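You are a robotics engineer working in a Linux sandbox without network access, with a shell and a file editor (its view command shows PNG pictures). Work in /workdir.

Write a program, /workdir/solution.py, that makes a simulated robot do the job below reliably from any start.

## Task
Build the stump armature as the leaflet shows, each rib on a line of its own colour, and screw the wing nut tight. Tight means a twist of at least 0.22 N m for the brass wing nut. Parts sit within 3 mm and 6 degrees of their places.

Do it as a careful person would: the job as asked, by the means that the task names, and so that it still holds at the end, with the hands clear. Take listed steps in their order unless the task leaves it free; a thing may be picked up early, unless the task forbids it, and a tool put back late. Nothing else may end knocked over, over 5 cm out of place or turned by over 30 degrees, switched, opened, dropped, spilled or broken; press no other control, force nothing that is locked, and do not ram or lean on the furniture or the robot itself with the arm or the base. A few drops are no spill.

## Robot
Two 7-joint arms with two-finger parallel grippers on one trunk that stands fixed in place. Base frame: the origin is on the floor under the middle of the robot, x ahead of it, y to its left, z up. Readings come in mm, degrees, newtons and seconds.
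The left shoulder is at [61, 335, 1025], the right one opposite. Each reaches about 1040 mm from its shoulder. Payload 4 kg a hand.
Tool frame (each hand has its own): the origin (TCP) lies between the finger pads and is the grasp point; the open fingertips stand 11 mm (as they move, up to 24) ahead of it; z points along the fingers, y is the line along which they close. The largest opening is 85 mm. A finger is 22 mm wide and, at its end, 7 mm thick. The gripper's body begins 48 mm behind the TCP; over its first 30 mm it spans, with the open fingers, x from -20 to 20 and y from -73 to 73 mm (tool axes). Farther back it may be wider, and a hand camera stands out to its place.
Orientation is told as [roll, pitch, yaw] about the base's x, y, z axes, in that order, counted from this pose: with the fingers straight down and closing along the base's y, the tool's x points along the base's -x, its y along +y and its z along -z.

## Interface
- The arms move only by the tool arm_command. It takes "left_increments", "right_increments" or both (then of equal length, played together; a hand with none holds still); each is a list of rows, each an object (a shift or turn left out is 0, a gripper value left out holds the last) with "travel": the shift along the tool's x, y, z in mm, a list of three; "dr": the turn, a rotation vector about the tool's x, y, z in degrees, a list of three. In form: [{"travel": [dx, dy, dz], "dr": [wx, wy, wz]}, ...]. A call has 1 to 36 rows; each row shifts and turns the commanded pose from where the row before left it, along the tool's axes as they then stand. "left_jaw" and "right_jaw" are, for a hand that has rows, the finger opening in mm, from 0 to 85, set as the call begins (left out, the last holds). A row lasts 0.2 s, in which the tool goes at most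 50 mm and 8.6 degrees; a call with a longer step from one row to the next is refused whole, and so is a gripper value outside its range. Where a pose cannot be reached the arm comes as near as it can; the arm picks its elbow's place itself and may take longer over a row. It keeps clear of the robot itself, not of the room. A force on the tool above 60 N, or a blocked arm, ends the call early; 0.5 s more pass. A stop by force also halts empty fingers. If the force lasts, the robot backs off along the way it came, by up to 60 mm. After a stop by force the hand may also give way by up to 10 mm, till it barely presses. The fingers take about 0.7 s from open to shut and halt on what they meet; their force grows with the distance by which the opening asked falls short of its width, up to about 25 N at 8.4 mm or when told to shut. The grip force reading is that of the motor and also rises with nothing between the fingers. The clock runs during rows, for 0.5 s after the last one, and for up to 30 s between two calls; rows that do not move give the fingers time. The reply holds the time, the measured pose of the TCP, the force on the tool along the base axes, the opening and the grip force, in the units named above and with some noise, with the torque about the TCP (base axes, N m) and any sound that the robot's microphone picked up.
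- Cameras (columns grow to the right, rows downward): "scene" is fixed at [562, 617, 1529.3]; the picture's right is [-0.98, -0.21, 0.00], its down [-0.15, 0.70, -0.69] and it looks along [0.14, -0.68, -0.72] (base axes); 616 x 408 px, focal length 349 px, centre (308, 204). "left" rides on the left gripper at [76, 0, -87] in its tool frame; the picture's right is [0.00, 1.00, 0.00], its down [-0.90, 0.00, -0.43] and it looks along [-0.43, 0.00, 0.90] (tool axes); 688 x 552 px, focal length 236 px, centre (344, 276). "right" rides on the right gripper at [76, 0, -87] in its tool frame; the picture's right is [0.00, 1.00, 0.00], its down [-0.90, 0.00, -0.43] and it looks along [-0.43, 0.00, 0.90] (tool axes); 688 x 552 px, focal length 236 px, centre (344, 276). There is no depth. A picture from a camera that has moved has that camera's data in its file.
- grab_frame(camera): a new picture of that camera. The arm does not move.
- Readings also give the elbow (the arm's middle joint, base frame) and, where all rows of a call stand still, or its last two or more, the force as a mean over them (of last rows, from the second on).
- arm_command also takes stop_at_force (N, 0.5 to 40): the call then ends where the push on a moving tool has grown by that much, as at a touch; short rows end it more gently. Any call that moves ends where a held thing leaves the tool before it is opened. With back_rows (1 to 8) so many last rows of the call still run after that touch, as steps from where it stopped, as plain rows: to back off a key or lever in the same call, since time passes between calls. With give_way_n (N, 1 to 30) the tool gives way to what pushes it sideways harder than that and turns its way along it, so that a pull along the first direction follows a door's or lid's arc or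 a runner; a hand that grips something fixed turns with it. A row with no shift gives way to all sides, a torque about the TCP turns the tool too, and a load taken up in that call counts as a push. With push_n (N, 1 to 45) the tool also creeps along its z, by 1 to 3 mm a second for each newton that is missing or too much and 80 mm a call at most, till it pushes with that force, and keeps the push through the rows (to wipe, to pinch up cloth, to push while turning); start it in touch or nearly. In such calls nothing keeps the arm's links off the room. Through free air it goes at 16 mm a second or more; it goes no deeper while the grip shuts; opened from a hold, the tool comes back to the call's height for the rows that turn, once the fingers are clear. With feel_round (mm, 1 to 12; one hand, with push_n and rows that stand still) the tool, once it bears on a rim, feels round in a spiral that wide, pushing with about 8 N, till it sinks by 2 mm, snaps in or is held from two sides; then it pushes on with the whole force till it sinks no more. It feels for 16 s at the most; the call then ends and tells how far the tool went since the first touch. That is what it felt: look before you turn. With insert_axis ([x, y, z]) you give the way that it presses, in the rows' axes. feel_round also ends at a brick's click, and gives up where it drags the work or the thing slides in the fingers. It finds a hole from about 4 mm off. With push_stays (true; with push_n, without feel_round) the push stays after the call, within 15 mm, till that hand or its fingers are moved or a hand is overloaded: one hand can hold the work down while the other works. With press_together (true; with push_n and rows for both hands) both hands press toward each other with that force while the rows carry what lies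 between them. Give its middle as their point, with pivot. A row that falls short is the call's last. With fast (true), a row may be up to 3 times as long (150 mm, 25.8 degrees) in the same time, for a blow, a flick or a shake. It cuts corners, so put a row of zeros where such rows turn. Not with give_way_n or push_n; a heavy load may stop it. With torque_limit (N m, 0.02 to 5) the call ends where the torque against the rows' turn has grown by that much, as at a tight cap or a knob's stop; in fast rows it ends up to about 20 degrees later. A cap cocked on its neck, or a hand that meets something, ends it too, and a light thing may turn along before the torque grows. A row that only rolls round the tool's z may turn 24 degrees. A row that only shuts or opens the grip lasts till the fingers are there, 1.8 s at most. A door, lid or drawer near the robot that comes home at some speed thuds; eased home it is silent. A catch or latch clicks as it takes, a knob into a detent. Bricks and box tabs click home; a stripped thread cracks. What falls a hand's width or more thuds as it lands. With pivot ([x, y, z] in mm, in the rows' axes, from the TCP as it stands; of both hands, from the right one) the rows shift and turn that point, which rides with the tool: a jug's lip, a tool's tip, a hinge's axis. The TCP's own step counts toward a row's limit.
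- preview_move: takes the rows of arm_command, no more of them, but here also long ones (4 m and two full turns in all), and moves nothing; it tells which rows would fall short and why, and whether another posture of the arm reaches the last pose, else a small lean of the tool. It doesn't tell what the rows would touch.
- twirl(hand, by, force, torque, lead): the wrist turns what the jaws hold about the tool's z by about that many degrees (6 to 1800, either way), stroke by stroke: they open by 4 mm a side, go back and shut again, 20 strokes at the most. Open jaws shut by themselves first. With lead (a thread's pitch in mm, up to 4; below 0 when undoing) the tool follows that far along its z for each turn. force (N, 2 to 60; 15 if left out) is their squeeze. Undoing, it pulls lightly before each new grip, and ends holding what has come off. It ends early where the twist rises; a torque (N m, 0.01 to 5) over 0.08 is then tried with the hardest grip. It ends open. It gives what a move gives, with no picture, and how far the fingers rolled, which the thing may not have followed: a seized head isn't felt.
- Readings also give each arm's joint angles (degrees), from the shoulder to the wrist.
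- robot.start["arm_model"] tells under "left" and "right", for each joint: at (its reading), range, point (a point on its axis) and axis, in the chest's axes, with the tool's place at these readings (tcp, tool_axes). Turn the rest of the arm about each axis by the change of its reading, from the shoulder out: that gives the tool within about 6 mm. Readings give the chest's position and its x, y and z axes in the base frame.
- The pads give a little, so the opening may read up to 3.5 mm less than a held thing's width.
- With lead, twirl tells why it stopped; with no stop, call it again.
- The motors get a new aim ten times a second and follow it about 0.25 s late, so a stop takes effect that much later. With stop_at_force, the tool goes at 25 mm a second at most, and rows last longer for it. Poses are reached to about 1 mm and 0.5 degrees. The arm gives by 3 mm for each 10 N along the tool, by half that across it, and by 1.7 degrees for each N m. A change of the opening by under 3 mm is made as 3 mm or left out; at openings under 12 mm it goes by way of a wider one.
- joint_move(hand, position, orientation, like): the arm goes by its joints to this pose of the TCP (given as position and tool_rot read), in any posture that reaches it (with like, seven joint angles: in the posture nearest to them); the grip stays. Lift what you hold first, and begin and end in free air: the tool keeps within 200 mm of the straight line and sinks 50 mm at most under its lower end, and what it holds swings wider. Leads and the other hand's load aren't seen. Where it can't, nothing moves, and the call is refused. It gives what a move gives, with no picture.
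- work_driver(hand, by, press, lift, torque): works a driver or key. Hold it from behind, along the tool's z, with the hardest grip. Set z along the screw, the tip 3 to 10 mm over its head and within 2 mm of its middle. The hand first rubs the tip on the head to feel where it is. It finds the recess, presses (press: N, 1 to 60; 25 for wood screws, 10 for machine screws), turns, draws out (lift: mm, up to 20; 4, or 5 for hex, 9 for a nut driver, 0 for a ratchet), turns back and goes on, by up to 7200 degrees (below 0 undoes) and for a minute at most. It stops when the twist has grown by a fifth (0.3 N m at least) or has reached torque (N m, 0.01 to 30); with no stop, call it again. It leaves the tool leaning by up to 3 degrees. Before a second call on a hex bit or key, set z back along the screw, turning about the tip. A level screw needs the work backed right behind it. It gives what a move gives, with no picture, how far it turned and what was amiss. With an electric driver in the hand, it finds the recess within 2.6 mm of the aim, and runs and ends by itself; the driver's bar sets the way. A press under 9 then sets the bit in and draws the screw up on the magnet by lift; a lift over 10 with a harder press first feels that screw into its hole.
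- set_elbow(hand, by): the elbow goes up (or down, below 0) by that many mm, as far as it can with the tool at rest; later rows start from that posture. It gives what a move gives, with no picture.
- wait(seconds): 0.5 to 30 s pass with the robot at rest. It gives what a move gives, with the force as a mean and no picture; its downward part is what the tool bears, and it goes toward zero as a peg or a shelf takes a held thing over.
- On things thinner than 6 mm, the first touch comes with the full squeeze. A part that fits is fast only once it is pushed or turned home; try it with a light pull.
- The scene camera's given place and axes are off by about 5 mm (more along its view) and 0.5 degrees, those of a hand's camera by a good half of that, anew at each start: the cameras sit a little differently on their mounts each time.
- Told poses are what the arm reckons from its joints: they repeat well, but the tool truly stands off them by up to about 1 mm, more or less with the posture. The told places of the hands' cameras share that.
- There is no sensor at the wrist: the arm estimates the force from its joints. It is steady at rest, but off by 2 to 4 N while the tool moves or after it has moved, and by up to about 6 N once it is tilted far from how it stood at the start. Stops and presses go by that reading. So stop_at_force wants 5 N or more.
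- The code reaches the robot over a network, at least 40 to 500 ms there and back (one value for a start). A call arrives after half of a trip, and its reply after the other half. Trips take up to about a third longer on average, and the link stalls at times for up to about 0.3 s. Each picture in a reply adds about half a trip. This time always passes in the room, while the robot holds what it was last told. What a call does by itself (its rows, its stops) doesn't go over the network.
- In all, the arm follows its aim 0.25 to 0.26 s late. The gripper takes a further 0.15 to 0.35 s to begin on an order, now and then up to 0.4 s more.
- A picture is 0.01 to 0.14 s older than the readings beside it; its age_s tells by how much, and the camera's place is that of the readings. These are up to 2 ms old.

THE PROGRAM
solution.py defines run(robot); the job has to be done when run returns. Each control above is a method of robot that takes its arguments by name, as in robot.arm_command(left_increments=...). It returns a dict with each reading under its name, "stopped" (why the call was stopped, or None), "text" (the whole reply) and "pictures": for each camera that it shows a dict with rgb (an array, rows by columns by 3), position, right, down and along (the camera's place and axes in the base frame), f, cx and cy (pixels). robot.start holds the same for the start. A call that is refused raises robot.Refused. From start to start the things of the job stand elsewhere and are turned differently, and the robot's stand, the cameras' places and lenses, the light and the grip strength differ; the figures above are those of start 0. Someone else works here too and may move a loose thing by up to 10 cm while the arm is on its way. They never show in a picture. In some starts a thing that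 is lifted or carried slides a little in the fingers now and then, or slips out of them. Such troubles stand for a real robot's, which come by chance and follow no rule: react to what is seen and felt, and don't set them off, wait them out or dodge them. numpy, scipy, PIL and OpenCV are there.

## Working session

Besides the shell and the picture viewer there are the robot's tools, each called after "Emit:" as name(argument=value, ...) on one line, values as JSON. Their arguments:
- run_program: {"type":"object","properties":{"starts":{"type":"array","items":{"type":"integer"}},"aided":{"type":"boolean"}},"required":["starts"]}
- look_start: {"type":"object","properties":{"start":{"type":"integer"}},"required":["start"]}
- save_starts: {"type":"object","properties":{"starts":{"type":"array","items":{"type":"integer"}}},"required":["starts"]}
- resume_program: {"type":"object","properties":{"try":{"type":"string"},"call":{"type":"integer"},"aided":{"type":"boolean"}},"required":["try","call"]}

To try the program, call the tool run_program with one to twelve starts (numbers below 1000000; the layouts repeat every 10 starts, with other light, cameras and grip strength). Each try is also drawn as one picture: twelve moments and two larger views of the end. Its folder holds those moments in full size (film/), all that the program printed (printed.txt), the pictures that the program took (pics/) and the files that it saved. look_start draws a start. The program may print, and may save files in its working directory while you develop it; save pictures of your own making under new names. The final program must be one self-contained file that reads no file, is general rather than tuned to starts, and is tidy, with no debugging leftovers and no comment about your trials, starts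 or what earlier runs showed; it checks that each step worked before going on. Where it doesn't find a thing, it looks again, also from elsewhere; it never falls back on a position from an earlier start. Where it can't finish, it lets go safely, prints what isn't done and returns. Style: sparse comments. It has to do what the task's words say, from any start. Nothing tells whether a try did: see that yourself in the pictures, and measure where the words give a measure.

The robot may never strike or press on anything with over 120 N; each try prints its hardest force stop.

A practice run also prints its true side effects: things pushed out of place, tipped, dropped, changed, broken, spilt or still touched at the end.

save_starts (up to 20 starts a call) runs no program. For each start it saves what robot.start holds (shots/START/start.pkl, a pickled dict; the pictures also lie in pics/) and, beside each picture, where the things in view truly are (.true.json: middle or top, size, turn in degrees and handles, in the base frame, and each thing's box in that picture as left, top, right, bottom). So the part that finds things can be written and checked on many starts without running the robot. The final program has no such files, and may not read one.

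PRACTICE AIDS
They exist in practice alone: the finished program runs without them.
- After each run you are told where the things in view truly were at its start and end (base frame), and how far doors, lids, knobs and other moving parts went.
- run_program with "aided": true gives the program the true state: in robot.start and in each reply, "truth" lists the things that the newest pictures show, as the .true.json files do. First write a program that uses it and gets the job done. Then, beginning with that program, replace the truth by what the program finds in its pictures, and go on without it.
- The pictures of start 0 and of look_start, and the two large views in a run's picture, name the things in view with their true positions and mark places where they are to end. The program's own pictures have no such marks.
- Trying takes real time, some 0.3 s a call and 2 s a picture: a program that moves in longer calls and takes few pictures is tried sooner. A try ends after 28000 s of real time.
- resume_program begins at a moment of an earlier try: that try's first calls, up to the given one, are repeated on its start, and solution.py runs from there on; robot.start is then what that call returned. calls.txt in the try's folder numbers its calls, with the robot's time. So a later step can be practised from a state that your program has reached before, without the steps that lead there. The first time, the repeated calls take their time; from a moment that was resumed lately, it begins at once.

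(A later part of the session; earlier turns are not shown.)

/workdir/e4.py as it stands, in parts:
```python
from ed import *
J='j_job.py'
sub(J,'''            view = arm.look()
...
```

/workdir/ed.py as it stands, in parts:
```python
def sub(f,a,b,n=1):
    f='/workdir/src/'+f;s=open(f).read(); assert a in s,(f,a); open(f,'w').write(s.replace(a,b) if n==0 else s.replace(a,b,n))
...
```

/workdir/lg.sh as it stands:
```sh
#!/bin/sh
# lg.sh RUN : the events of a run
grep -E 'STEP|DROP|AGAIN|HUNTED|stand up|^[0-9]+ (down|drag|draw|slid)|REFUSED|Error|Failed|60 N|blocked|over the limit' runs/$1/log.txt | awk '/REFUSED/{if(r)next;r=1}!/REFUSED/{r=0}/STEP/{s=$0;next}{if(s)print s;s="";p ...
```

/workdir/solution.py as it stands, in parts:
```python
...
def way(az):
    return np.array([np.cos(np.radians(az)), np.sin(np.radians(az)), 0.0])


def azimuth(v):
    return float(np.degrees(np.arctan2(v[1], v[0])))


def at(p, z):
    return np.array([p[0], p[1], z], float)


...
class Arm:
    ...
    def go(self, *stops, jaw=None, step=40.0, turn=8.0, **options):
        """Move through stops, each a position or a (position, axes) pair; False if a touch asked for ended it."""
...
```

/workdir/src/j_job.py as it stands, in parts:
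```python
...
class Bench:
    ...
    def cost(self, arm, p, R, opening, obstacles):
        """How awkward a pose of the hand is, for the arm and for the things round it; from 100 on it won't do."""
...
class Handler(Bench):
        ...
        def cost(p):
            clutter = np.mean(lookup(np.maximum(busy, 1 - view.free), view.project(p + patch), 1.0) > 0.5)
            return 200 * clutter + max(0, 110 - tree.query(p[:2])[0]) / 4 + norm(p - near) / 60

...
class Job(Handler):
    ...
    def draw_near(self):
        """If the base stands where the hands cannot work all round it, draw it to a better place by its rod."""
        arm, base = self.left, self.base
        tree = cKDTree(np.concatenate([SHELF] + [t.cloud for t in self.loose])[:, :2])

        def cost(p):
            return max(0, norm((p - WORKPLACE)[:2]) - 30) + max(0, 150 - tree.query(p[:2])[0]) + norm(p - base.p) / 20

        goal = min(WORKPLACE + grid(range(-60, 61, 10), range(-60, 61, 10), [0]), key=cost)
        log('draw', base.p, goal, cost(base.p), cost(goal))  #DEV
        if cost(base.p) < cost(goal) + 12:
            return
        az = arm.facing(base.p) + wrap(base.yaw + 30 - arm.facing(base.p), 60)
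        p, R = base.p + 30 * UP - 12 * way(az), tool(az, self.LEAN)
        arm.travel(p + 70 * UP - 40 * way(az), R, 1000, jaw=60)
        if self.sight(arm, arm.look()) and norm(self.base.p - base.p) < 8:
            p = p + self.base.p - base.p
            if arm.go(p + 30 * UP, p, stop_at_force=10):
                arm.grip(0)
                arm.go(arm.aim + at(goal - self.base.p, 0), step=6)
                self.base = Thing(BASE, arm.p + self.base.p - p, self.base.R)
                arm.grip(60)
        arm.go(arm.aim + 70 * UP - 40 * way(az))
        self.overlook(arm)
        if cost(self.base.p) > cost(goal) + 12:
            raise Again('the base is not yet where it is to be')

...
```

Emit:
run_program(starts=[80,81,82,83], aided=true)

```text
start 80: the program ran to its end; ended at 121 s after 53 calls; force stops 0; side effects: none; picture: runs/035_start80/film.png
truly, at the start (base frame, mm): armature base middle [673.0, -114.0, 834.0], turned -81.0 degrees; large slotted disc middle [610.0, 103.0, 752.0], turned -88.0 degrees; spacer tube middle [706.0, 210.0, 750.0], turned -76.0 degrees; small slotted disc middle [607.0, 262.0, 752.0], turned -55.0 degrees; spacer tube middle [719.0, 265.0, 750.0], turned -106.0 degrees; small slotted disc middle [780.0, 89.0, 752.0], turned -32.0 degrees; spacer tube middle [667.0, 358.0, 750.0], turned -82.0 degrees; red root rib middle [754.0, -302.0, 811.0], turned -1.0 degrees; blue branch rib middle [749.0, -440.0, 811.0], turned -1.0 degrees; red root rib middle [753.0, -348.0, 811.0], turned -1.0 degrees; blue branch rib middle [749.0, -486.0, 811.0], turned -1.0 degrees; red root rib middle [753.0, -394.0, 811.0], turned -1.0 degrees; blue branch rib middle [748.0, -532.0, 811.0], turned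 -1.0 degrees; branch stub middle [601.0, -273.0, 762.0], turned -105.0 degrees; branch stub middle [608.0, -363.0, 762.0], turned -89.0 degrees; branch stub middle [608.0, -412.0, 762.0], turned -96.0 degrees
truly, at the end (base frame, mm): armature base middle [610.0, -99.0, 834.0], turned -78.0 degrees; large slotted disc middle [610.0, 103.0, 752.0], turned -88.0 degrees; spacer tube middle [610.0, -100.0, 774.0], turned -112.0 degrees; small slotted disc middle [607.0, 262.0, 752.0], turned -55.0 degrees; spacer tube middle [719.0, 265.0, 750.0], turned -106.0 degrees; small slotted disc middle [780.0, 89.0, 752.0], turned -32.0 degrees; spacer tube middle [667.0, 358.0, 750.0], turned -82.0 degrees; red root rib middle [754.0, -302.0, 811.0], turned -1.0 degrees; blue branch rib middle [749.0, -440.0, 811.0], turned -1.0 degrees; red root rib middle [753.0, -348.0, 811.0], turned -1.0 degrees; blue branch rib middle [749.0, -486.0, 811.0], turned -1.0 degrees; red root rib middle [753.0, -394.0, 811.0], turned -1.0 degrees; blue branch rib middle [748.0, -532.0, 811.0], turned -1.0 degrees; branch stub middle [601.0, -273.0, 762.0], turned -105.0 degrees; branch stub middle [608.0, -363.0, 762.0], turned -89.0 degrees; branch stub middle [608.0, -412.0, 762.0], turned -96.0 degrees

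start 81: the program ran to its end; ended at 138 s after 62 calls; force stops 0; side effects: none; picture: runs/035_start81/film.png
truly, at the start (base frame, mm): armature base middle [655.0, -108.0, 834.0], turned -84.0 degrees; large slotted disc middle [626.0, 97.0, 752.0], turned -92.0 degrees; spacer tube middle [674.0, 215.0, 750.0], turned -106.0 degrees; small slotted disc middle [578.0, 253.0, 752.0], turned -71.0 degrees; spacer tube middle [730.0, 220.0, 750.0], turned -98.0 degrees; small slotted disc middle [770.0, 108.0, 752.0], turned -69.0 degrees; spacer tube middle [618.0, 358.0, 750.0], turned -96.0 degrees; red root rib middle [769.0, -291.0, 811.0], turned -4.0 degrees; blue branch rib middle [756.0, -428.0, 811.0], turned -4.0 degrees; red root rib middle [765.0, -337.0, 811.0], turned -4.0 degrees; blue branch rib middle [752.0, -474.0, 811.0], turned -4.0 degrees; red root rib middle [762.0, -383.0, 811.0], turned -4.0 degrees; blue branch rib middle [749.0, -520.0, 811.0], turned -4.0 degrees; branch stub middle [582.0, -257.0, 762.0], turned -97.0 degrees; branch stub middle [632.0, -302.0, 762.0], turned -120.0 degrees; branch stub middle [662.0, -402.0, 762.0], turned -64.0 degrees
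truly, at the end (base frame, mm): armature base middle [716.0, -108.0, 834.0], turned -83.0 degrees; large slotted disc middle [626.0, 97.0, 752.0], turned -92.0 degrees; spacer tube middle [715.0, -108.0, 774.0], turned -141.0 degrees; spacer tube middle [730.0, 220.0, 750.0], turned -98.0 degrees; small slotted disc middle [770.0, 108.0, 752.0], turned -69.0 degrees; spacer tube middle [618.0, 358.0, 750.0], turned -96.0 degrees; red root rib middle [769.0, -291.0, 811.0], turned -4.0 degrees; blue branch rib middle [756.0, -428.0, 811.0], turned -4.0 degrees; red root rib middle [765.0, -337.0, 811.0], turned -4.0 degrees; blue branch rib middle [752.0, -474.0, 811.0], turned -4.0 degrees; red root rib middle [762.0, -383.0, 811.0], turned -4.0 degrees; blue branch rib middle [749.0, -520.0, 811.0], turned -4.0 degrees; branch stub middle [582.0, -257.0, 762.0], turned -97.0 degrees; branch stub middle [632.0, -302.0, 762.0], turned -120.0 degrees; branch stub middle [662.0, -402.0, 762.0], turned -64.0 degrees; crown ring middle [841.0, 274.0, 754.0], turned -89.0 degrees
Trying again: the base is not yet where it is to be.

start 82: the program ran to its end; ended at 133 s after 51 calls; force stops 0; side effects: none; picture: runs/035_start82/film.png
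truly, at the start (base frame, mm): armature base middle [683.0, -105.0, 834.0], turned -93.0 degrees; large slotted disc middle [606.0, 95.0, 752.0], turned -86.0 degrees; spacer tube middle [836.0, 81.0, 750.0], turned -96.0 degrees; small slotted disc middle [637.0, 278.0, 752.0], turned -60.0 degrees; spacer tube middle [728.0, 255.0, 750.0], turned -90.0 degrees; small slotted disc middle [731.0, 96.0, 752.0], turned -90.0 degrees; spacer tube middle [746.0, 346.0, 750.0], turned -79.0 degrees; red root rib middle [741.0, -272.0, 811.0], turned -1.0 degrees; blue branch rib middle [735.0, -410.0, 811.0], turned -1.0 degrees; red root rib middle [740.0, -318.0, 811.0], turned -1.0 degrees; blue branch rib middle [734.0, -456.0, 811.0], turned -1.0 degrees; red root rib middle [739.0, -364.0, 811.0], turned -1.0 degrees; blue branch rib middle [732.0, -502.0, 811.0], turned -1.0 degrees; branch stub middle [634.0, -250.0, 762.0], turned -84.0 degrees; branch stub middle [560.0, -315.0, 762.0], turned -69.0 degrees; branch stub middle [563.0, -430.0, 762.0], turned -107.0 degrees
truly, at the end (base frame, mm): armature base middle [692.0, -101.0, 834.0], turned -93.0 degrees; large slotted disc middle [606.0, 95.0, 752.0], turned -86.0 degrees; spacer tube middle [693.0, -101.0, 774.0], turned -102.0 degrees; small slotted disc middle [637.0, 278.0, 752.0], turned -60.0 degrees; spacer tube middle [728.0, 255.0, 750.0], turned -90.0 degrees; small slotted disc middle [731.0, 96.0, 752.0], turned -90.0 degrees; spacer tube middle [746.0, 346.0, 750.0], turned -79.0 degrees; red root rib middle [741.0, -272.0, 811.0], turned -1.0 degrees; blue branch rib middle [735.0, -410.0, 811.0], turned -1.0 degrees; red root rib middle [740.0, -318.0, 811.0], turned -1.0 degrees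; blue branch rib middle [734.0, -456.0, 811.0], turned -1.0 degrees; red root rib middle [739.0, -364.0, 811.0], turned -1.0 degrees; blue branch rib middle [732.0, -502.0, 811.0], turned -1.0 degrees; branch stub middle [634.0, -250.0, 762.0], turned -84.0 degrees; branch stub middle [560.0, -315.0, 762.0], turned -69.0 degrees; branch stub middle [563.0, -430.0, 762.0], turned -107.0 degrees

start 83: the program ran to its end; ended at 134 s after 51 calls; force stops 0; side effects: none; picture: runs/035_start83/film.png
truly, at the start (base frame, mm): armature base middle [636.0, -103.0, 834.0], turned -98.0 degrees; large slotted disc middle [641.0, 105.0, 752.0], turned -90.0 degrees; spacer tube middle [728.0, 204.0, 750.0], turned -85.0 degrees; small slotted disc middle [625.0, 279.0, 752.0], turned -59.0 degrees; spacer tube middle [724.0, 247.0, 750.0], turned -88.0 degrees; small slotted disc middle [786.0, 104.0, 752.0], turned -52.0 degrees; spacer tube middle [770.0, 346.0, 750.0], turned -70.0 degrees; red root rib middle [744.0, -325.0, 811.0], turned 1.0 degrees; blue branch rib middle [744.0, -463.0, 811.0], turned 1.0 degrees; red root rib middle [745.0, -371.0, 811.0], turned 1.0 degrees; blue branch rib middle [744.0, -509.0, 811.0], turned 1.0 degrees; red root rib middle [746.0, -417.0, 811.0], turned 1.0 degrees; blue branch rib middle [745.0, -555.0, 811.0], turned 1.0 degrees; branch stub middle [632.0, -268.0, 762.0], turned -101.0 degrees; branch stub middle [582.0, -334.0, 762.0], turned -71.0 degrees; branch stub middle [647.0, -394.0, 762.0], turned -124.0 degrees
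truly, at the end (base frame, mm): armature base middle [616.0, -101.0, 834.0], turned -97.0 degrees; large slotted disc middle [641.0, 105.0, 752.0], turned -90.0 degrees; spacer tube middle [615.0, -101.0, 774.0], turned 167.0 degrees; spacer tube middle [724.0, 247.0, 750.0], turned -88.0 degrees; small slotted disc middle [786.0, 104.0, 752.0], turned -52.0 degrees; spacer tube middle [770.0, 346.0, 750.0], turned -70.0 degrees; red root rib middle [744.0, -325.0, 811.0], turned 1.0 degrees; blue branch rib middle [744.0, -463.0, 811.0], turned 1.0 degrees; red root rib middle [745.0, -371.0, 811.0], turned 1.0 degrees; blue branch rib middle [744.0, -509.0, 811.0], turned 1.0 degrees; red root rib middle [746.0, -417.0, 811.0], turned 1.0 degrees; blue branch rib middle [745.0, -555.0, 811.0], turned 1.0 degrees; branch stub middle [632.0, -268.0, 762.0], turned -101.0 degrees; branch stub middle [582.0, -334.0, 762.0], turned -71.0 degrees; branch stub middle [647.0, -394.0, 762.0], turned -124.0 degrees; crown ring middle [816.0, 251.0, 754.0], turned -115.0 degrees
```

```bash
cd /workdir; for s in 80 81 82 83; do echo == $s; ./lg.sh 035_start$s; done; awk '/STEP 2/{f=1}/STEP 3/{f=0}f' runs/035_start81/log.txt | cut -c1-170
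```

```text
== 80
28 STEP 1
49 draw WORK [602,-47,764]
49 STEP 2
49 draw [671,-115,764] [602,-97,764] 67.38 30.34
== 81
29 STEP 1
52 draw WORK [754,-105,764]
52 STEP 2
52 draw [654,-109,763] [724,-105,764] 70.54 3.53
76 AGAIN the base is not yet where it is to be
76 draw [712,-108,763] [724,-105,764] 12.85 0.65
== 82
27 STEP 1
52 draw WORK [710,-34,764]
52 STEP 2
52 draw [684,-104,764] [700,-94,764] 49.52 34.52
== 83
27 STEP 1
51 draw WORK [575,-105,764]
51 STEP 2
51 draw [634,-102,764] [605,-105,764] 29.81 1.5
52 STEP 2
52 draw [654.3, -109.4, 763.6] [724.8, -105.9, 764.0] 70.54 3.53
60    l play [623.4, -67.6, 863.6] err [0.3, 0.1, 0.2] [-0.1, 0.0, -0.1] F [-1.5, 0.7, 2.4] T 0.09 w 60.3 [17, 47, -11, 104, 43, -27, -16]   
60 sight [654.1, -109.4, 763.9] [-0.2, 0.0, 0.3] 0.03 0.82
65    l play [647.0, -99.7, 793.9] err [-0.3, -0.8, -0.5] [-0.0, 0.1, -0.0] F [-1.1, 1.3, 3.2] T -0.13 w 60.3 [22, 58, -8, 96, 38, -29, -12] {'stop_at_force': 10}  
66    l play [647.0, -99.7, 793.9] err [0.8, 0.4, -0.3] [0.0, 0.0, 0.1] F [1.8, 1.8, 2.1] T 0.03 w 11.8 [22, 58, -8, 96, 38, -29, -12]   
69    l play [717.7, -96.2, 793.9] err [-9.0, -6.1, -2.5] [0.3, 0.4, -0.6] F [-10.6, -1.6, 1.8] T 0.32 w 11.8 [15, 63, -17, 83, 56, -19, -23]   
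72    l play [710.0, -101.4, 791.8] err [-1.4, -1.1, -0.4] [0.1, -0.0, 0.1] F [-1.6, 0.7, 1.8] T 0.18 w 59.9 [15, 63, -16, 83, 55, -19, -23]   
73    l play [686.3, -69.2, 861.8] err [7.1, 4.6, 1.5] [-0.3, -0.3, 0.6] F [-1.1, 1.8, 2.7] T -0.11 w 59.9 [8, 54, -22, 91, 60, -16, -26]   
76    l play [668.6, -80.1, 985.0] err [0.3, 0.4, 1.0] [-0.0, -0.2, -0.2] F [-2.8, 1.9, 1.4] T -0.1 w 69.9 [41, 35, 11, 96, 43, -8, -47]   
76 sight [712.0, -108.6, 763.9] [-3.8, 3.3, 2.5] 0.38 0.82
76 AGAIN the base is not yet where it is to be
76 draw [712.0, -108.6, 763.9] [724.8, -105.9, 764.0] 12.85 0.65
78    l play [680.9, -67.0, 863.9] err [0.9, -0.1, 0.2] [0.1, 0.0, 0.0] F [-1.1, 1.2, 1.5] T -0.13 w 59.9 [25, 50, 4, 94, 62, -31, -42]   
78 sight [711.6, -108.4, 763.8] [-0.5, 0.3, -0.1] 0.01 0.8
82    l play [704.4, -98.8, 793.8] err [-0.1, 0.7, -0.9] [0.2, 0.1, 0.1] F [-0.9, 1.3, 3.5] T -0.22 w 59.9 [28, 60, 6, 86, 56, -31, -38] {'stop_at_force': 10}  
84    l play [704.4, -98.8, 793.8] err [0.1, 1.3, -0.6] [0.1, 0.1, 0.1] F [-0.2, 2.0, 3.4] T -0.29 w 11.8 [28, 60, 6, 86, 56, -31, -38]   
86    l play [717.6, -96.3, 793.8] err [-8.1, -3.0, -1.0] [0.2, 0.6, -0.6] F [-14.4, 3.9, 6.2] T -0.1 w 11.8 [26, 61, 4, 84, 60, -30, -41]   
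88    l play [710.7, -98.8, 793.0] err [-0.9, -0.2, -0.3] [0.1, 0.0, -0.0] F [-2.8, 1.8, 3.0] T 0.11 w 60.3 [26, 61, 4, 84, 59, -30, -41]   
89    l play [686.7, -66.8, 863.0] err [5.6, 3.6, -0.1] [-0.3, -0.3, 0.5] F [-1.5, 0.2, 1.6] T -0.08 w 60.3 [23, 51, 2, 92, 65, -30, -44]   
91    l play [669.3, -77.2, 985.0] err [1.0, -0.4, 0.8] [0.1, 0.1, 0.3] F [-1.6, 0.0, 0.6] T 0.02 w 70.3 [46, 36, 19, 96, 55, -11, -62]   
91 sight [715.5, -109.4, 764.0] [-1.2, -0.5, 1.2] 0.08 0.81
```

```bash
cd /workdir; python3 - <<'E'
from ed import *
sub('j_job.py',"""                arm.go(arm.aim + at(goal - self.base.p, 0), step=6)
""","""                arm.go(arm.aim + at(goal - self.base.p, 0) + 8 * way(azimuth(goal - self.base.p)), step=6)
""")
sub('j_job.py',"if cost(self.base.p) > cost(goal) + 12:","if cost(self.base.p) > cost(goal) + 25:")
E
./mk.sh; cat exp3.py >> solution.py
```

```text
1816 solution.py
```

Emit:
run_program(starts=[72,75,70,79,86,88], aided=true)

```text
start 72: the program ran to its end; ended at 779 s after 278 calls; force stops 0; side effects: none; picture: runs/036_start72/film.png
truly, at the start (base frame, mm): armature base middle [683.0, -105.0, 834.0], turned -93.0 degrees; large slotted disc middle [606.0, 95.0, 752.0], turned -86.0 degrees; spacer tube middle [836.0, 81.0, 750.0], turned -96.0 degrees; small slotted disc middle [637.0, 278.0, 752.0], turned -60.0 degrees; spacer tube middle [728.0, 255.0, 750.0], turned -90.0 degrees; small slotted disc middle [731.0, 96.0, 752.0], turned -90.0 degrees; spacer tube middle [746.0, 346.0, 750.0], turned -79.0 degrees; red root rib middle [741.0, -272.0, 811.0], turned -1.0 degrees; blue branch rib middle [735.0, -410.0, 811.0], turned -1.0 degrees; red root rib middle [740.0, -318.0,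 811.0], turned -1.0 degrees; blue branch rib middle [734.0, -456.0, 811.0], turned -1.0 degrees; red root rib middle [739.0, -364.0, 811.0], turned -1.0 degrees; blue branch rib middle [732.0, -502.0, 811.0], turned -1.0 degrees; branch stub middle [634.0, -250.0, 762.0], turned -84.0 degrees; branch stub middle [560.0, -315.0, 762.0], turned -69.0 degrees; branch stub middle [563.0, -430.0, 762.0], turned -107.0 degrees
truly, at the end (base frame, mm): armature base middle [683.0, -105.0, 834.0], turned -93.0 degrees; large slotted disc middle [684.0, -105.0, 796.0], turned -153.0 degrees; small slotted disc middle [684.0, -105.0, 884.0], turned 147.0 degrees; small slotted disc middle [683.0, -105.0, 840.0], turned -153.0 degrees; red root rib middle [631.0, -71.0, 829.0], turned 148.0 degrees; blue branch rib middle [735.0, -410.0, 811.0], turned -1.0 degrees; red root rib middle [857.0, -411.0, 744.0], turned 140.0 degrees; blue branch rib middle [734.0, -456.0, 811.0], turned -1.0 degrees; red root rib middle [741.0, -76.0, 829.0], turned 27.0 degrees; blue branch rib middle [732.0, -502.0, 811.0], turned -1.0 degrees; branch stub middle [634.0, -250.0, 762.0], turned -84.0 degrees; branch stub middle [560.0, -315.0, 762.0], turned -69.0 degrees; branch stub middle [563.0, -430.0, 762.0], turned -107.0 degrees; crown ring middle [808.0, 246.0, 754.0], turned -80.0 degrees; brass wing nut middle [634.0, -501.0, 751.0], turned -18.0 degrees; rib rack middle [735.0, -387.0, 751.0], turned -91.0 degrees
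Trying again: the small disc slipped out.
Trying again: the red rib slipped out.
Stopped: a red rib is out of reach. Not built in: 1 x cap, 1 x wing nut, 3 x stub, 1 x red rib, 3 x blue rib.

start 75: the program ran to its end; ended at 366 s after 147 calls; force stops 0; side effects: ar spacer0 on the floor; picture: runs/036_start75/film.png
truly, at the start (base frame, mm): armature base middle [647.0, -116.0, 834.0], turned -90.0 degrees; large slotted disc middle [577.0, 93.0, 752.0], turned -77.0 degrees; spacer tube middle [842.0, 120.0, 750.0], turned -103.0 degrees; small slotted disc middle [625.0, 244.0, 752.0], turned -65.0 degrees; spacer tube middle [732.0, 201.0, 750.0], turned -104.0 degrees; small slotted disc middle [750.0, 72.0, 752.0], turned -59.0 degrees; spacer tube middle [736.0, 317.0, 750.0], turned -84.0 degrees; red root rib middle [734.0, -302.0, 811.0], turned -1.0 degrees; blue branch rib middle [728.0, -440.0, 811.0], turned -1.0 degrees; red root rib middle [733.0, -348.0, 811.0], turned -1.0 degrees; blue branch rib middle [727.0, -486.0, 811.0], turned -1.0 degrees; red root rib middle [732.0, -394.0, 811.0], turned -1.0 degrees; blue branch rib middle [726.0, -532.0, 811.0], turned -1.0 degrees; branch stub middle [556.0, -296.0, 762.0], turned -76.0 degrees; branch stub middle [635.0, -316.0, 762.0], turned -79.0 degrees; branch stub middle [535.0, -385.0, 762.0], turned -125.0 degrees
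truly, at the end (base frame, mm): armature base middle [635.0, -106.0, 834.0], turned -90.0 degrees; large slotted disc middle [577.0, 93.0, 752.0], turned -77.0 degrees; small slotted disc middle [625.0, 244.0, 752.0], turned -65.0 degrees; spacer tube middle [732.0, 201.0, 750.0], turned -104.0 degrees; small slotted disc middle [750.0, 72.0, 752.0], turned -59.0 degrees; spacer tube middle [736.0, 317.0, 750.0], turned -84.0 degrees; red root rib middle [734.0, -302.0, 811.0], turned -1.0 degrees; blue branch rib middle [728.0, -440.0, 811.0], turned -1.0 degrees; red root rib middle [733.0, -348.0, 811.0], turned -1.0 degrees; blue branch rib middle [727.0, -486.0, 811.0], turned -1.0 degrees; red root rib middle [732.0, -394.0, 811.0], turned -1.0 degrees; blue branch rib middle [726.0, -532.0, 811.0], turned -1.0 degrees; branch stub middle [556.0, -296.0, 762.0], turned -76.0 degrees; branch stub middle [635.0, -316.0, 762.0], turned -79.0 degrees; branch stub middle [535.0, -385.0, 762.0], turned -125.0 degrees; crown ring middle [834.0, 267.0, 754.0], turned -62.0 degrees
Trying again: the base was not seen clearly.
Trying again: the spacer slipped out.
Trying again: the spacer slipped out.
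Stopped: a spacer is missing. Not built in: 3 x spacer, 1 x large disc, 2 x small disc, 1 x cap, 1 x wing nut, 3 x stub, 3 x red rib, 3 x blue rib.

start 70: the program ran to its end; ended at 1862 s after 728 calls; force stops 0; side effects: none; picture: runs/036_start70/film.png
truly, at the start (base frame, mm): armature base middle [673.0, -114.0, 834.0], turned -81.0 degrees; large slotted disc middle [610.0, 103.0, 752.0], turned -88.0 degrees; spacer tube middle [706.0, 210.0, 750.0], turned -76.0 degrees; small slotted disc middle [607.0, 262.0, 752.0], turned -55.0 degrees; spacer tube middle [719.0, 265.0, 750.0], turned -106.0 degrees; small slotted disc middle [780.0, 89.0, 752.0], turned -32.0 degrees; spacer tube middle [667.0, 358.0, 750.0], turned -82.0 degrees; red root rib middle [754.0, -302.0, 811.0], turned -1.0 degrees; blue branch rib middle [749.0, -440.0, 811.0], turned -1.0 degrees; red root rib middle [753.0, -348.0, 811.0], turned -1.0 degrees; blue branch rib middle [749.0, -486.0, 811.0], turned -1.0 degrees; red root rib middle [753.0, -394.0, 811.0], turned -1.0 degrees; blue branch rib middle [748.0, -532.0, 811.0], turned -1.0 degrees; branch stub middle [601.0, -273.0, 762.0], turned -105.0 degrees; branch stub middle [608.0, -363.0, 762.0], turned -89.0 degrees; branch stub middle [608.0, -412.0, 762.0], turned -96.0 degrees
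truly, at the end (base frame, mm): armature base middle [673.0, -113.0, 834.0], turned -81.0 degrees; large slotted disc middle [673.0, -114.0, 796.0], turned -142.0 degrees; small slotted disc middle [673.0, -113.0, 884.0], turned -144.0 degrees; small slotted disc middle [673.0, -114.0, 840.0], turned -143.0 degrees; red root rib middle [614.0, -89.0, 829.0], turned 158.0 degrees; blue branch rib middle [666.0, -54.0, 829.0], turned 98.0 degrees; red root rib middle [723.0, -75.0, 829.0], turned 38.0 degrees; blue branch rib middle [625.0, -150.0, 829.0], turned -143.0 degrees; red root rib middle [681.0, -176.0, 829.0], turned -83.0 degrees; blue branch rib middle [729.0, -137.0, 829.0], turned -22.0 degrees; branch stub middle [661.0, -17.0, 843.0], turned 16.0 degrees; branch stub middle [596.0, -172.0, 843.0], turned -179.0 degrees; branch stub middle [762.0, -151.0, 843.0], turned -72.0 degrees; crown ring middle [673.0, -113.0, 903.0], turned -142.0 degrees; brass wing nut middle [673.0, -113.0, 929.0], turned 117.0 degrees; rib rack middle [750.0, -417.0, 751.0], turned -91.0 degrees
Trying again: the spacer slipped out.
Trying again: the small disc slipped out.
Trying again: the spacer was not gripped.
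Trying again: the spacer slipped out.
Trying again: the red rib slipped out.
Trying again: the red rib slipped out.
Trying again: the rack is not where it was.
Trying again: the blue rib slipped out.
Trying again: the wing nut slipped out.
Trying again: the stub slipped out.

start 79: the program ran to its end; ended at 2357 s after 816 calls; force stops 0; side effects: none; picture: runs/036_start79/film.png
truly, at the start (base frame, mm): armature base middle [646.0, -99.0, 834.0], turned -85.0 degrees; large slotted disc middle [623.0, 102.0, 752.0], turned -93.0 degrees; spacer tube middle [731.0, 199.0, 750.0], turned -71.0 degrees; small slotted disc middle [601.0, 272.0, 752.0], turned -108.0 degrees; spacer tube middle [745.0, 247.0, 750.0], turned -76.0 degrees; small slotted disc middle [771.0, 106.0, 752.0], turned -65.0 degrees; spacer tube middle [750.0, 294.0, 750.0], turned -93.0 degrees; red root rib middle [760.0, -298.0, 811.0], turned 1.0 degrees; blue branch rib middle [759.0, -436.0, 811.0], turned 1.0 degrees; red root rib middle [761.0, -344.0, 811.0], turned 1.0 degrees; blue branch rib middle [759.0, -482.0, 811.0], turned 1.0 degrees; red root rib middle [761.0, -390.0, 811.0], turned 1.0 degrees; blue branch rib middle [760.0, -528.0, 811.0], turned 1.0 degrees; branch stub middle [540.0, -263.0, 762.0], turned -86.0 degrees; branch stub middle [639.0, -318.0, 762.0], turned -90.0 degrees; branch stub middle [631.0, -427.0, 762.0], turned -89.0 degrees
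truly, at the end (base frame, mm): armature base middle [687.0, -101.0, 834.0], turned -86.0 degrees; large slotted disc middle [687.0, -101.0, 796.0], turned -145.0 degrees; small slotted disc middle [687.0, -101.0, 884.0], turned 153.0 degrees; small slotted disc middle [687.0, -101.0, 840.0], turned -85.0 degrees; red root rib middle [630.0, -74.0, 829.0], turned 155.0 degrees; blue branch rib middle [742.0, -127.0, 829.0], turned -24.0 degrees; red root rib middle [739.0, -65.0, 829.0], turned 35.0 degrees; blue branch rib middle [682.0, -41.0, 829.0], turned 95.0 degrees; red root rib middle [692.0, -164.0, 829.0], turned -85.0 degrees; blue branch rib middle [638.0, -136.0, 829.0], turned -144.0 degrees; branch stub middle [679.0, -5.0, 843.0], turned 60.0 degrees; branch stub middle [608.0, -157.0, 843.0], turned -157.0 degrees; branch stub middle [775.0, -142.0, 843.0], turned 27.0 degrees; crown ring middle [687.0, -101.0, 903.0], turned 149.0 degrees; brass wing nut middle [687.0, -101.0, 929.0], turned -59.0 degrees; vent pin middle [651.0, 545.0, 779.0], turned -90.0 degrees
Trying again: the base was not seen clearly.
Trying again: the rack is not where it was.
Trying again: the blue rib slipped out.
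Trying again: the blue rib is not where it was.
Trying again: the blue rib is not where it was.
Trying again: the blue rib slipped out.
Trying again: the blue rib is not where it was.
Trying again: the blue rib slipped out.
Trying again: the stub slipped out.

start 86: the program ran to its end; ended at 1382 s after 595 calls; force stops 0; side effects: none; picture: runs/036_start86/film.png
truly, at the start (base frame, mm): armature base middle [636.0, -107.0, 834.0], turned -81.0 degrees; large slotted disc middle [628.0, 97.0, 752.0], turned -94.0 degrees; spacer tube middle [708.0, 201.0, 750.0], turned -122.0 degrees; small slotted disc middle [580.0, 244.0, 752.0], turned -70.0 degrees; spacer tube middle [758.0, 195.0, 750.0], turned -77.0 degrees; small slotted disc middle [768.0, 100.0, 752.0], turned -48.0 degrees; spacer tube middle [707.0, 355.0, 750.0], turned -123.0 degrees; red root rib middle [780.0, -313.0, 811.0], turned -11.0 degrees; blue branch rib middle [751.0, -448.0, 811.0], turned -11.0 degrees; red root rib middle [771.0, -358.0, 811.0], turned -11.0 degrees; blue branch rib middle [743.0, -493.0, 811.0], turned -11.0 degrees; red root rib middle [763.0, -403.0, 811.0], turned -11.0 degrees; blue branch rib middle [734.0, -538.0, 811.0], turned -11.0 degrees; branch stub middle [566.0, -259.0, 762.0], turned -82.0 degrees; branch stub middle [542.0, -319.0, 762.0], turned -79.0 degrees; branch stub middle [606.0, -322.0, 762.0], turned -53.0 degrees
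truly, at the end (base frame, mm): armature base middle [696.0, -104.0, 834.0], turned -90.0 degrees; large slotted disc middle [696.0, -104.0, 796.0], turned -150.0 degrees; small slotted disc middle [697.0, -104.0, 884.0], turned 149.0 degrees; small slotted disc middle [697.0, -104.0, 840.0], turned -90.0 degrees; red root rib middle [642.0, -73.0, 829.0], turned 150.0 degrees; blue branch rib middle [696.0, -44.0, 829.0], turned 91.0 degrees; red root rib middle [751.0, -72.0, 829.0], turned 31.0 degrees; blue branch rib middle [645.0, -135.0, 829.0], turned -149.0 degrees; red root rib middle [697.0, -167.0, 829.0], turned -90.0 degrees; blue branch rib middle [749.0, -133.0, 829.0], turned -28.0 degrees; branch stub middle [695.0, -7.0, 843.0], turned 45.0 degrees; branch stub middle [782.0, -151.0, 843.0], turned 46.0 degrees; branch stub middle [613.0, -154.0, 843.0], turned -140.0 degrees; crown ring middle [696.0, -105.0, 903.0], turned 130.0 degrees; brass wing nut middle [696.0, -104.0, 929.0], turned -42.0 degrees; vent pin middle [651.0, 545.0, 779.0], turned -90.0 degrees
Trying again: the base was not seen clearly.
Trying again: the spacer slipped out.
Trying again: the red rib slipped out.
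Trying again: the rack is not where it was.
Trying again: the blue rib slipped out.
Trying again: the blue rib was not gripped.
Trying again: the arm met something on its way.

start 88: the program ran to its end; ended at 460 s after 200 calls; force stops 0; side effects: none; picture: runs/036_start88/film.png
truly, at the start (base frame, mm): armature base middle [692.0, -126.0, 834.0], turned -89.0 degrees; large slotted disc middle [581.0, 66.0, 752.0], turned -103.0 degrees; spacer tube middle [675.0, 250.0, 750.0], turned -96.0 degrees; small slotted disc middle [582.0, 232.0, 752.0], turned -68.0 degrees; spacer tube middle [738.0, 185.0, 750.0], turned -67.0 degrees; small slotted disc middle [759.0, 91.0, 752.0], turned -33.0 degrees; spacer tube middle [676.0, 354.0, 750.0], turned -124.0 degrees; red root rib middle [734.0, -304.0, 811.0], turned 3.0 degrees; blue branch rib middle [738.0, -442.0, 811.0], turned 3.0 degrees; red root rib middle [737.0, -350.0, 811.0], turned 3.0 degrees; blue branch rib middle [740.0, -488.0, 811.0], turned 3.0 degrees; red root rib middle [739.0, -396.0, 811.0], turned 3.0 degrees; blue branch rib middle [743.0, -534.0, 811.0], turned 3.0 degrees; branch stub middle [622.0, -285.0, 762.0], turned -67.0 degrees; branch stub middle [632.0, -352.0, 762.0], turned -70.0 degrees; branch stub middle [546.0, -289.0, 762.0], turned -78.0 degrees
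truly, at the end (base frame, mm): armature base middle [692.0, -126.0, 834.0], turned -89.0 degrees; large slotted disc middle [691.0, -126.0, 796.0], turned -150.0 degrees; small slotted disc middle [692.0, -126.0, 884.0], turned -149.0 degrees; small slotted disc middle [692.0, -126.0, 840.0], turned -89.0 degrees; red root rib middle [637.0, -95.0, 829.0], turned 150.0 degrees; blue branch rib middle [738.0, -442.0, 811.0], turned 3.0 degrees; red root rib middle [801.0, -297.0, 744.0], turned -161.0 degrees; blue branch rib middle [741.0, -488.0, 811.0], turned 3.0 degrees; red root rib middle [746.0, -94.0, 829.0], turned 31.0 degrees; blue branch rib middle [743.0, -534.0, 811.0], turned 3.0 degrees; branch stub middle [622.0, -285.0, 762.0], turned -67.0 degrees; branch stub middle [632.0, -352.0, 762.0], turned -70.0 degrees; branch stub middle [546.0, -289.0, 762.0], turned -78.0 degrees; crown ring middle [877.0, 241.0, 754.0], turned -99.0 degrees; brass wing nut middle [578.0, -355.0, 751.0], turned -10.0 degrees; rib rack middle [737.0, -419.0, 751.0], turned -87.0 degrees
Trying again: the red rib slipped out.
Stopped: a red rib is out of reach. Not built in: 1 x cap, 1 x wing nut, 3 x stub, 1 x red rib, 3 x blue rib.
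```

```bash
cd /workdir; for s in 72 88 75; do echo == $s; ./lg.sh 036_start$s 200; done
```

```text
== 72
49 STEP 2
49 draw [683,-104,763] [685,-102,764] 4.84 1.83
234 STEP 8
257 DROP small disc 15 [684,54,909]
258 AGAIN the small disc slipped out
265 HUNTED small disc [685,58,752] 0.0 truth [(685,58,752)]
368 STEP 10
383 DROP red rib 13 [726,-149,809]
385 AGAIN the red rib slipped out
420 HUNTED red rib [840,-269,744] 89.59 truth [(841,-269,744)]
460 STEP 11
460 drag red rib [840,-269,744] [0,60,0] -44.71 [841,-279,763] [0,-0,-0] -8.56 -6.97
489 HUNTED red rib [839,-205,744] 89.85 truth [(840,-205,744)]
489 drag red rib [839,-205,744] [15,-58,0] -25.77 [837,-214,762] [0,-0,-0] -6.23 2.43
536 HUNTED red rib [850,-245,743] 89.89 truth [(851,-244,744)]
536 drag red rib [850,-245,743] [-0,-60,0] -36.82 [850,-254,762] [0,-0,-0] -8.47 -3.54
584 HUNTED red rib [856,-283,744] 89.66 truth [(857,-283,744)]
584 drag red rib [856,-283,744] [-15,-58,0] -36.67 [857,-293,764] [0,-0,-0] -9.32 -6.22
636 HUNTED red rib [859,-326,744] 89.67 truth [(860,-325,744)]
636 drag red rib [859,-326,744] [-15,-58,0] -36.96 [858,-335,763] [0,-0,-0] -8.48 -4.57
690 HUNTED red rib [860,-365,744] 89.67 truth [(862,-365,744)]
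690 drag red rib [860,-365,744] [-15,-58,0] -24.56 [856,-374,763] [0,-0,-0] -3.45 -2.11
746 HUNTED red rib [856,-411,743] 89.86 truth [(857,-411,744)]
746 drag red rib [856,-411,743] [-0,-60,0] -16.54 [851,-419,762] [0,-0,-0] 106.5 0.76
    raise Failed(f'a {thing.kind.name} is out of reach')
<run_path>.Failed: a red rib is out of reach
== 88
52 STEP 2
52 draw [692,-125,764] [685,-122,764] 0.07 0.39
345 STEP 10
363 DROP red rib 12 [719,-183,809]
365 AGAIN the red rib slipped out
414 HUNTED red rib [800,-298,743] 89.86 truth [(801,-297,744)]
452 STEP 11
452 drag red rib [800,-298,743] [30,52,0] 33.68 [806,-306,763] [0,0,-0] 98.64 -7.94
    raise Failed(f'a {thing.kind.name} is out of reach')
<run_path>.Failed: a red rib is out of reach
== 75
15 STEP 0
27 AGAIN the base was not seen clearly
66 STEP 2
66 draw [591,-79,764] [635,-112,764] 84.74 2.71
91 STEP 3
117 DROP spacer 10 [636,53,948]
119 AGAIN the spacer slipped out
143 HUNTED spacer [674,97,751] 89.07 truth [(674,99,751)]
149 stand up spacer [674,97,751] 90.93 cost 3.26 [665,87,766] [0,0,-0] [-0,-0,-0] to [575,380,740] 170.44 0.0
173 REFUSED [572,363,913] [18,33,7,93,31,54,74] [26,48,-0,90,58,78,-140] it found no way there; nothing moved
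185 AGAIN the spacer slipped out
347 HUNTED spacer None None truth [(732,201,750),(444,297,10),(736,317,750)]
    raise Failed(f'a {kind.name} is missing')
<run_path>.Failed: a spacer is missing
```

```bash
cd /workdir; for s in 79 86 70; do echo == $s; ./lg.sh 036_start$s 150; done; ls runs/036_start88/film
```

```text
== 79
17 STEP 0
30 AGAIN the base was not seen clearly
71 STEP 2
71 draw [703,-90,764] [685,-102,764] 13.73 1.07
482 STEP 11
658 DROP fake rack shift [-16,-57,0]
658 STEP 12
667 AGAIN the rack is not where it was
692 DROP blue rib 8 [704,-257,809]
693 AGAIN the blue rib slipped out
704 stand up blue rib [760,-433,811] 0.0 cost 4.35 [746,-424,847] [0,-0,-0] [-0,0,-0] to [561,-526,740] -21.34 0.0
717 AGAIN the blue rib is not where it was
772 HUNTED blue rib [789,-373,811] 5.68 truth [(788,-376,811)]
824 STEP 13
830 stand up blue rib [761,-479,811] 0.0 cost 4.32 [748,-479,860] [0,0,-1] [-0,1,0] to [561,-526,740] -21.34 0.0
844 AGAIN the blue rib is not where it was
893 HUNTED blue rib [805,-302,811] 0.0 truth [(803,-306,811)]
912 DROP blue rib 10 [689,-196,810]
914 AGAIN the blue rib slipped out
930 HUNTED blue rib [673,-231,756] 90.11 truth [(671,-234,756)]
963 stand up blue rib [731,-450,811] 0.0 cost -1.86 [735,-454,867] [0,0,-1] [0,-0,0] to [572,-511,740] -51.34 0.0
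971 AGAIN the blue rib is not where it was
1018 HUNTED blue rib [630,-342,758] 89.7 truth [(628,-345,758)]
1018 drag blue rib [673,-231,756] [52,-30,0] 0 [662,-230,784] [0,0,-1] -10.0 -10.0
1052 HUNTED blue rib [699,-247,744] 90.7 truth [(697,-250,744)]
1052 drag blue rib [630,-342,758] [-52,30,0] 0 [635,-352,787] [0,0,-1] -10.0 -10.0
1109 HUNTED blue rib [584,-321,757] 89.85 truth [(583,-324,758)]
1139 stand up blue rib [699,-247,744] 90.7 cost 14.95 [672,-246,763] [0,-0,-1] [0,-0,0] to [572,-511,740] -51.34 0.0
1177 down [0,0,0]
1235 STEP 14
1235 drag blue rib [584,-321,757] [52,30,0] 0 [589,-331,786] [0,0,-1] -10.0 -10.0
1266 HUNTED blue rib [623,-301,745] 89.95 truth [(622,-303,744)]
1295 stand up blue rib [623,-301,745] 89.95 cost 7.35 [629,-326,762] [0,0,-1] [0,0,0] to [572,-511,740] -51.34 0.0
1319 REFUSED [571,-541,978] [-35,34,-9,73,-10,69,79] [-55,46,0,98,-78,79,-35] it found no way there; nothing moved
1325 AGAIN the blue rib slipped out
1334 HUNTED blue rib [592,-514,744] 90.2 truth [(590,-516,744)]
1368 stand up blue rib [592,-514,744] 90.2 cost 7.07 [556,-513,762] [0,-0,-1] [0,-0,0] to [599,-311,740] -13.9 0.0
1406 down [0,-0,-0]
1874 STEP 18
1917 HUNTED stub [537,-281,748] 89.38 truth [(535,-284,749)]
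2071 STEP 19
2087 stand up stub [536,-279,748] 90.62 cost 8.4 [530,-281,767] [0,0,-0] [-0,-0,-0] to [575,-540,740] 7.91 0.0
2118 AGAIN the stub slipped out
2157 HUNTED stub [574,-392,748] 88.13 truth [(572,-394,749)]
2190 stand up stub [573,-392,748] 91.87 cost 5.02 [571,-383,765] [0,-0,-0] [0,-0,0] to [575,-540,740] 127.91 0.0
2237 down [0,-0,0]
== 86
15 STEP 0
26 AGAIN the base was not seen clearly
59 STEP 2
59 draw [695,-103,763] [695,-112,764] 1.41 0.43
190 STEP 7
206 DROP spacer 12 [695,55,949]
208 AGAIN the spacer slipped out
213 HUNTED spacer [661,29,749] 89.87 truth [(663,29,751)]
228 stand up spacer [661,29,749] 89.87 cost 6.28 [668,40,766] [-0,-0,-0] [0,0,-0] to [635,380,740] -175.13 0.0
262 down [-0,0,-2]
408 STEP 10
422 DROP red rib 10 [729,-157,809]
424 AGAIN the red rib slipped out
459 HUNTED red rib [754,-304,766] 89.63 truth [(754,-306,766)]
467 stand up red rib [754,-304,766] 89.63 cost 20.39 [747,-333,786] [-0,-0,-1] [-0,0,-0] to [539,-555,740] 22.91 0.0
510 down [-0,0,5]
557 STEP 11
594 DROP fake rack shift [-14,58,0]
594 STEP 12
600 AGAIN the rack is not where it was
643 STEP 13
659 DROP blue rib 5 [704,-323,810]
660 AGAIN the blue rib slipped out
700 HUNTED blue rib [781,-330,766] 90.32 truth [(781,-331,766)]
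708 stand up blue rib [781,-330,766] 90.32 cost 10.92 [778,-306,777] [0,-0,-1] [0,0,0] to [552,-511,740] -52.09 0.0
724 AGAIN the blue rib was not gripped
767 HUNTED blue rib [781,-330,766] 90.44 truth [(781,-331,766)]
775 stand up blue rib [781,-330,766] 90.44 cost 14.83 [784,-297,781] [0,-0,-1] [-0,-0,0] to [552,-511,740] -52.09 0.0
816 down [1,-0,2]
818    r play [514,-571,908]  F [0,-1,2] T 0.48 w 66.2 [-62,66,2,97,-80,95,-16]  stopped in row 3 (right hand): the arm was blocked (forearm on someth
818 AGAIN the arm met something on its way
860 HUNTED blue rib [577,-540,805] 0.0 truth [(577,-541,805)]
== 70
51 STEP 2
51 draw [673,-113,764] [675,-112,764] 0.0 0.11
137 STEP 5
160 DROP spacer 9 [673,46,795]
162 AGAIN the spacer slipped out
190 HUNTED spacer [685,96,750] 0.0 truth [(685,97,750)]
229 STEP 6
252 DROP small disc 10 [672,46,910]
253 AGAIN the small disc slipped out
261 HUNTED small disc [669,49,752] 0.0 truth [(669,49,752)]
310 STEP 7
333 AGAIN the spacer was not gripped
363 HUNTED spacer [675,429,750] 0.0 truth [(674,430,750)]
388 AGAIN the spacer slipped out
397 HUNTED spacer [678,44,750] 0.0 truth [(678,44,750)]
552 STEP 10
568 DROP red rib 7 [695,-209,810]
570 AGAIN the red rib slipped out
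579 HUNTED red rib [725,-198,774] 61.52 truth [(726,-198,775)]
611 stand up red rib [725,-198,774] 61.52 cost 73.05 [703,-191,795] [-0,0,-0] [-0,0,0] to [635,-494,744] 157.91 90.0
662 down [0,0,6]
675 stand up red rib [575,-540,744] 90.0 cost 5.65 [577,-577,762] [0,0,-1] [-0,-0,-0] to [536,-320,740] 1.22 0.0
703 REFUSED [558,-339,989] [-13,30,-5,78,-12,74,-75] [-40,56,-18,73,-47,96,130] it found no way there; nothing moved
730 down [0,-0,0]
754 AGAIN the red rib slipped out
761 HUNTED red rib [582,-307,805] 0.0 truth [(582,-306,805)]
818 STEP 11
839 slid 24.66
864 DROP fake rack shift [52,-28,0]
864 STEP 12
872 AGAIN the rack is not where it was
969 STEP 14
988 DROP blue rib 13 [721,-190,810]
989 AGAIN the blue rib slipped out
1048 HUNTED blue rib [730,-303,792] 56.26 truth [(731,-302,793)]
1058 stand up blue rib [730,-303,792] 56.26 cost 2.45 [732,-310,837] [0,-0,-1] [-0,0,-0] to [560,-506,740] -67.09 0.0
1097 down [-0,0,0]
1199 STEP 16
1236 DROP wing nut 10 [672,-273,949]
1238 AGAIN the wing nut slipped out
1251 HUNTED wing nut [670,-273,751] 0.0 truth []
1639 STEP 20
1668 DROP stub 10 [622,-255,860]
1670 AGAIN the stub slipped out
1702 HUNTED stub [576,-308,748] 88.79 truth [(576,-308,749)]
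1735 stand up stub [577,-308,748] 88.79 cost 7.49 [571,-307,767] [0,-0,-0] [-0,0,-0] to [575,-460,740] 150.94 0.0
1767 REFUSED [565,-477,919] [21,27,48,115,127,-22,40] [-45,48,-0,87,-57,78,136] it found no way there; nothing moved
1795 down [0,-0,-1]
00_0s.png
01_27s.png
02_46s.png
03_74s.png
04_105s.png
05_128s.png
06_166s.png
07_198s.png
08_247s.png
09_315s.png
10_371s.png
11_460s.png
```

```bash
cd /workdir; cat t45.py; cat tr.sh; ./tr.sh 036_start72 460 600 170 | grep -E 'drag|push_n|stop_at|HUNT' ; python3 t45.py 036_start72 400 780 | tail -30
```

```text
import pickle,sys,numpy as np
run=sys.argv[1];TR=pickle.load(open(f'runs/{run}/truths.pkl','rb'))[1:];V=pickle.load(open(f'runs/{run}/views.pkl','rb'))
last=None
for T,v in zip(TR,V):
    b=[t for t in T if 'armature' in t['name']]
    if not b or v[6]<float(sys.argv[2]) or v[6]>float(sys.argv[3]): continue
    b=b[0];w=lambda a:int((a+30)%60-30)
    o=(b['centre'][:2],b['yaw'],[w(t['yaw']-b['yaw']) for t in T if 'disc' in t['name']],[(w(t['yaw']-b['yaw']),round(np.hypot(*(np.array(t['centre'][:2])-b['centre'][:2])))) for t in T if 'rib' in t['name'] and t['centre'][2]>820 and 'rack' not in t['name']])
    if o!=last: print(int(v[6]),*o)
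    last=o
#!/bin/sh
# tr.sh RUN t0 t1 : compact trace
awk -v a=$2 -v b=$3 '$1>=a && $1<=b' runs/$1/log.txt | python3 -c "
import sys,re
for l in sys.stdin:
    l=re.sub(r'-?\d+\.\d+',lambda m:('%.0f' if abs(float(m[0]))>20 else '%.1f')%float(m[0]) if abs(float(m[0]))>1.5 or ' play ' not in l else '%.0f'%float(m[0]),l).replace(', ',',').replace('-0,','0,').replace('-0]','0]').replace('[0,0,0]','0').replace('(right hand): ','').replace('(left hand): ','').replace('stopped in row','STOP').replace('the force on the tool','F')
    print(re.sub(' +',' ',l).strip()[:${4:-190}])"
460 drag red rib [840,-270,744] [0.0,60,0.0] -45 [841,-279,763] [0.5,-0.0,-0.9] -8.6 -7.0
471 r play [841,-279,833] err [-1,0,0] 0 F [0,1,1.7] T -0 w 66 [9,57,10,62,-9,32,-1] {'stop_at_force': 12}
475 r play [841,-279,751] err [0,1,18.2] 0 F [-1,1,3.1] T -0 w 66 [9,62,9,63,-9,25,-1] {'stop_at_force': 5} STOP 8 F changed by as much as
480 r play [844,-213,769] err [6.9,-1.7,0] 0 F [-1.7,-2.7,11.9] T 0 w 67 [26,80,40,25,-13,64,-64] {'push_n': 8}
489 HUNTED red rib [839,-205,744] 90 truth [(840,-205,744)]
489 drag red rib [839,-205,744] [15.5,-58,0.0] -26 [838,-215,763] [0.5,-0.1,-0.9] -6.2 2.4
518 r play [838,-215,833] err [0,-1,0] 0 F [0,1,1.9] T -0 w 66 [24,61,27,56,-12,40,-25] {'stop_at_force': 12}
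523 r play [838,-215,751] err [0,0,18.6] 0 F [-1,0,3.1] T -0 w 66 [24,66,26,57,-12,34,-26] {'stop_at_force': 5} STOP 8 F changed by as much as
526 r play [855,-270,769] err [2.6,-1,-1] 0 F [-1.6,1,6.1] T -0 w 66 [23,76,38,37,-14,54,-53] {'push_n': 8}
536 HUNTED red rib [851,-245,744] 90 truth [(851,-244,744)]
536 drag red rib [851,-245,744] [-0.0,-60,0.0] -37 [850,-255,762] [0.5,-0.1,-0.9] -8.5 -3.5
568 r play [850,-255,832] err [0,1,0] 0 F [0,0,1.9] T -0 w 66 [18,60,22,58,-17,36,-8] {'stop_at_force': 12}
572 r play [850,-255,750] err [0,1.6,19.0] 0 F [-1.6,-1,3.0] T -0 w 66 [17,65,20,59,-17,29,-8] {'stop_at_force': 5} STOP 7 F changed by as much as
575 r play [854,-309,769] err [4.4,0,0] 0 F [-2.7,1,5.4] T 0 w 66 [21,76,42,38,-19,54,-51] {'push_n': 8}
584 HUNTED red rib [856,-284,744] 90 truth [(857,-283,744)]
584 drag red rib [856,-284,744] [-15.5,-58,0.0] -37 [858,-294,764] [0.3,-0.1,-0.9] -9.3 -6.2
416 [683.0, -105.0] -93.0 [1, 1, 1] [(1, 62)]
442 [683.0, -105.0] -93.0 [1, 1, 1] [(1, 62), (0, 105)]
459 [683.0, -105.0] -93.0 [0, 0, 0] [(1, 62), (0, 65)]
```

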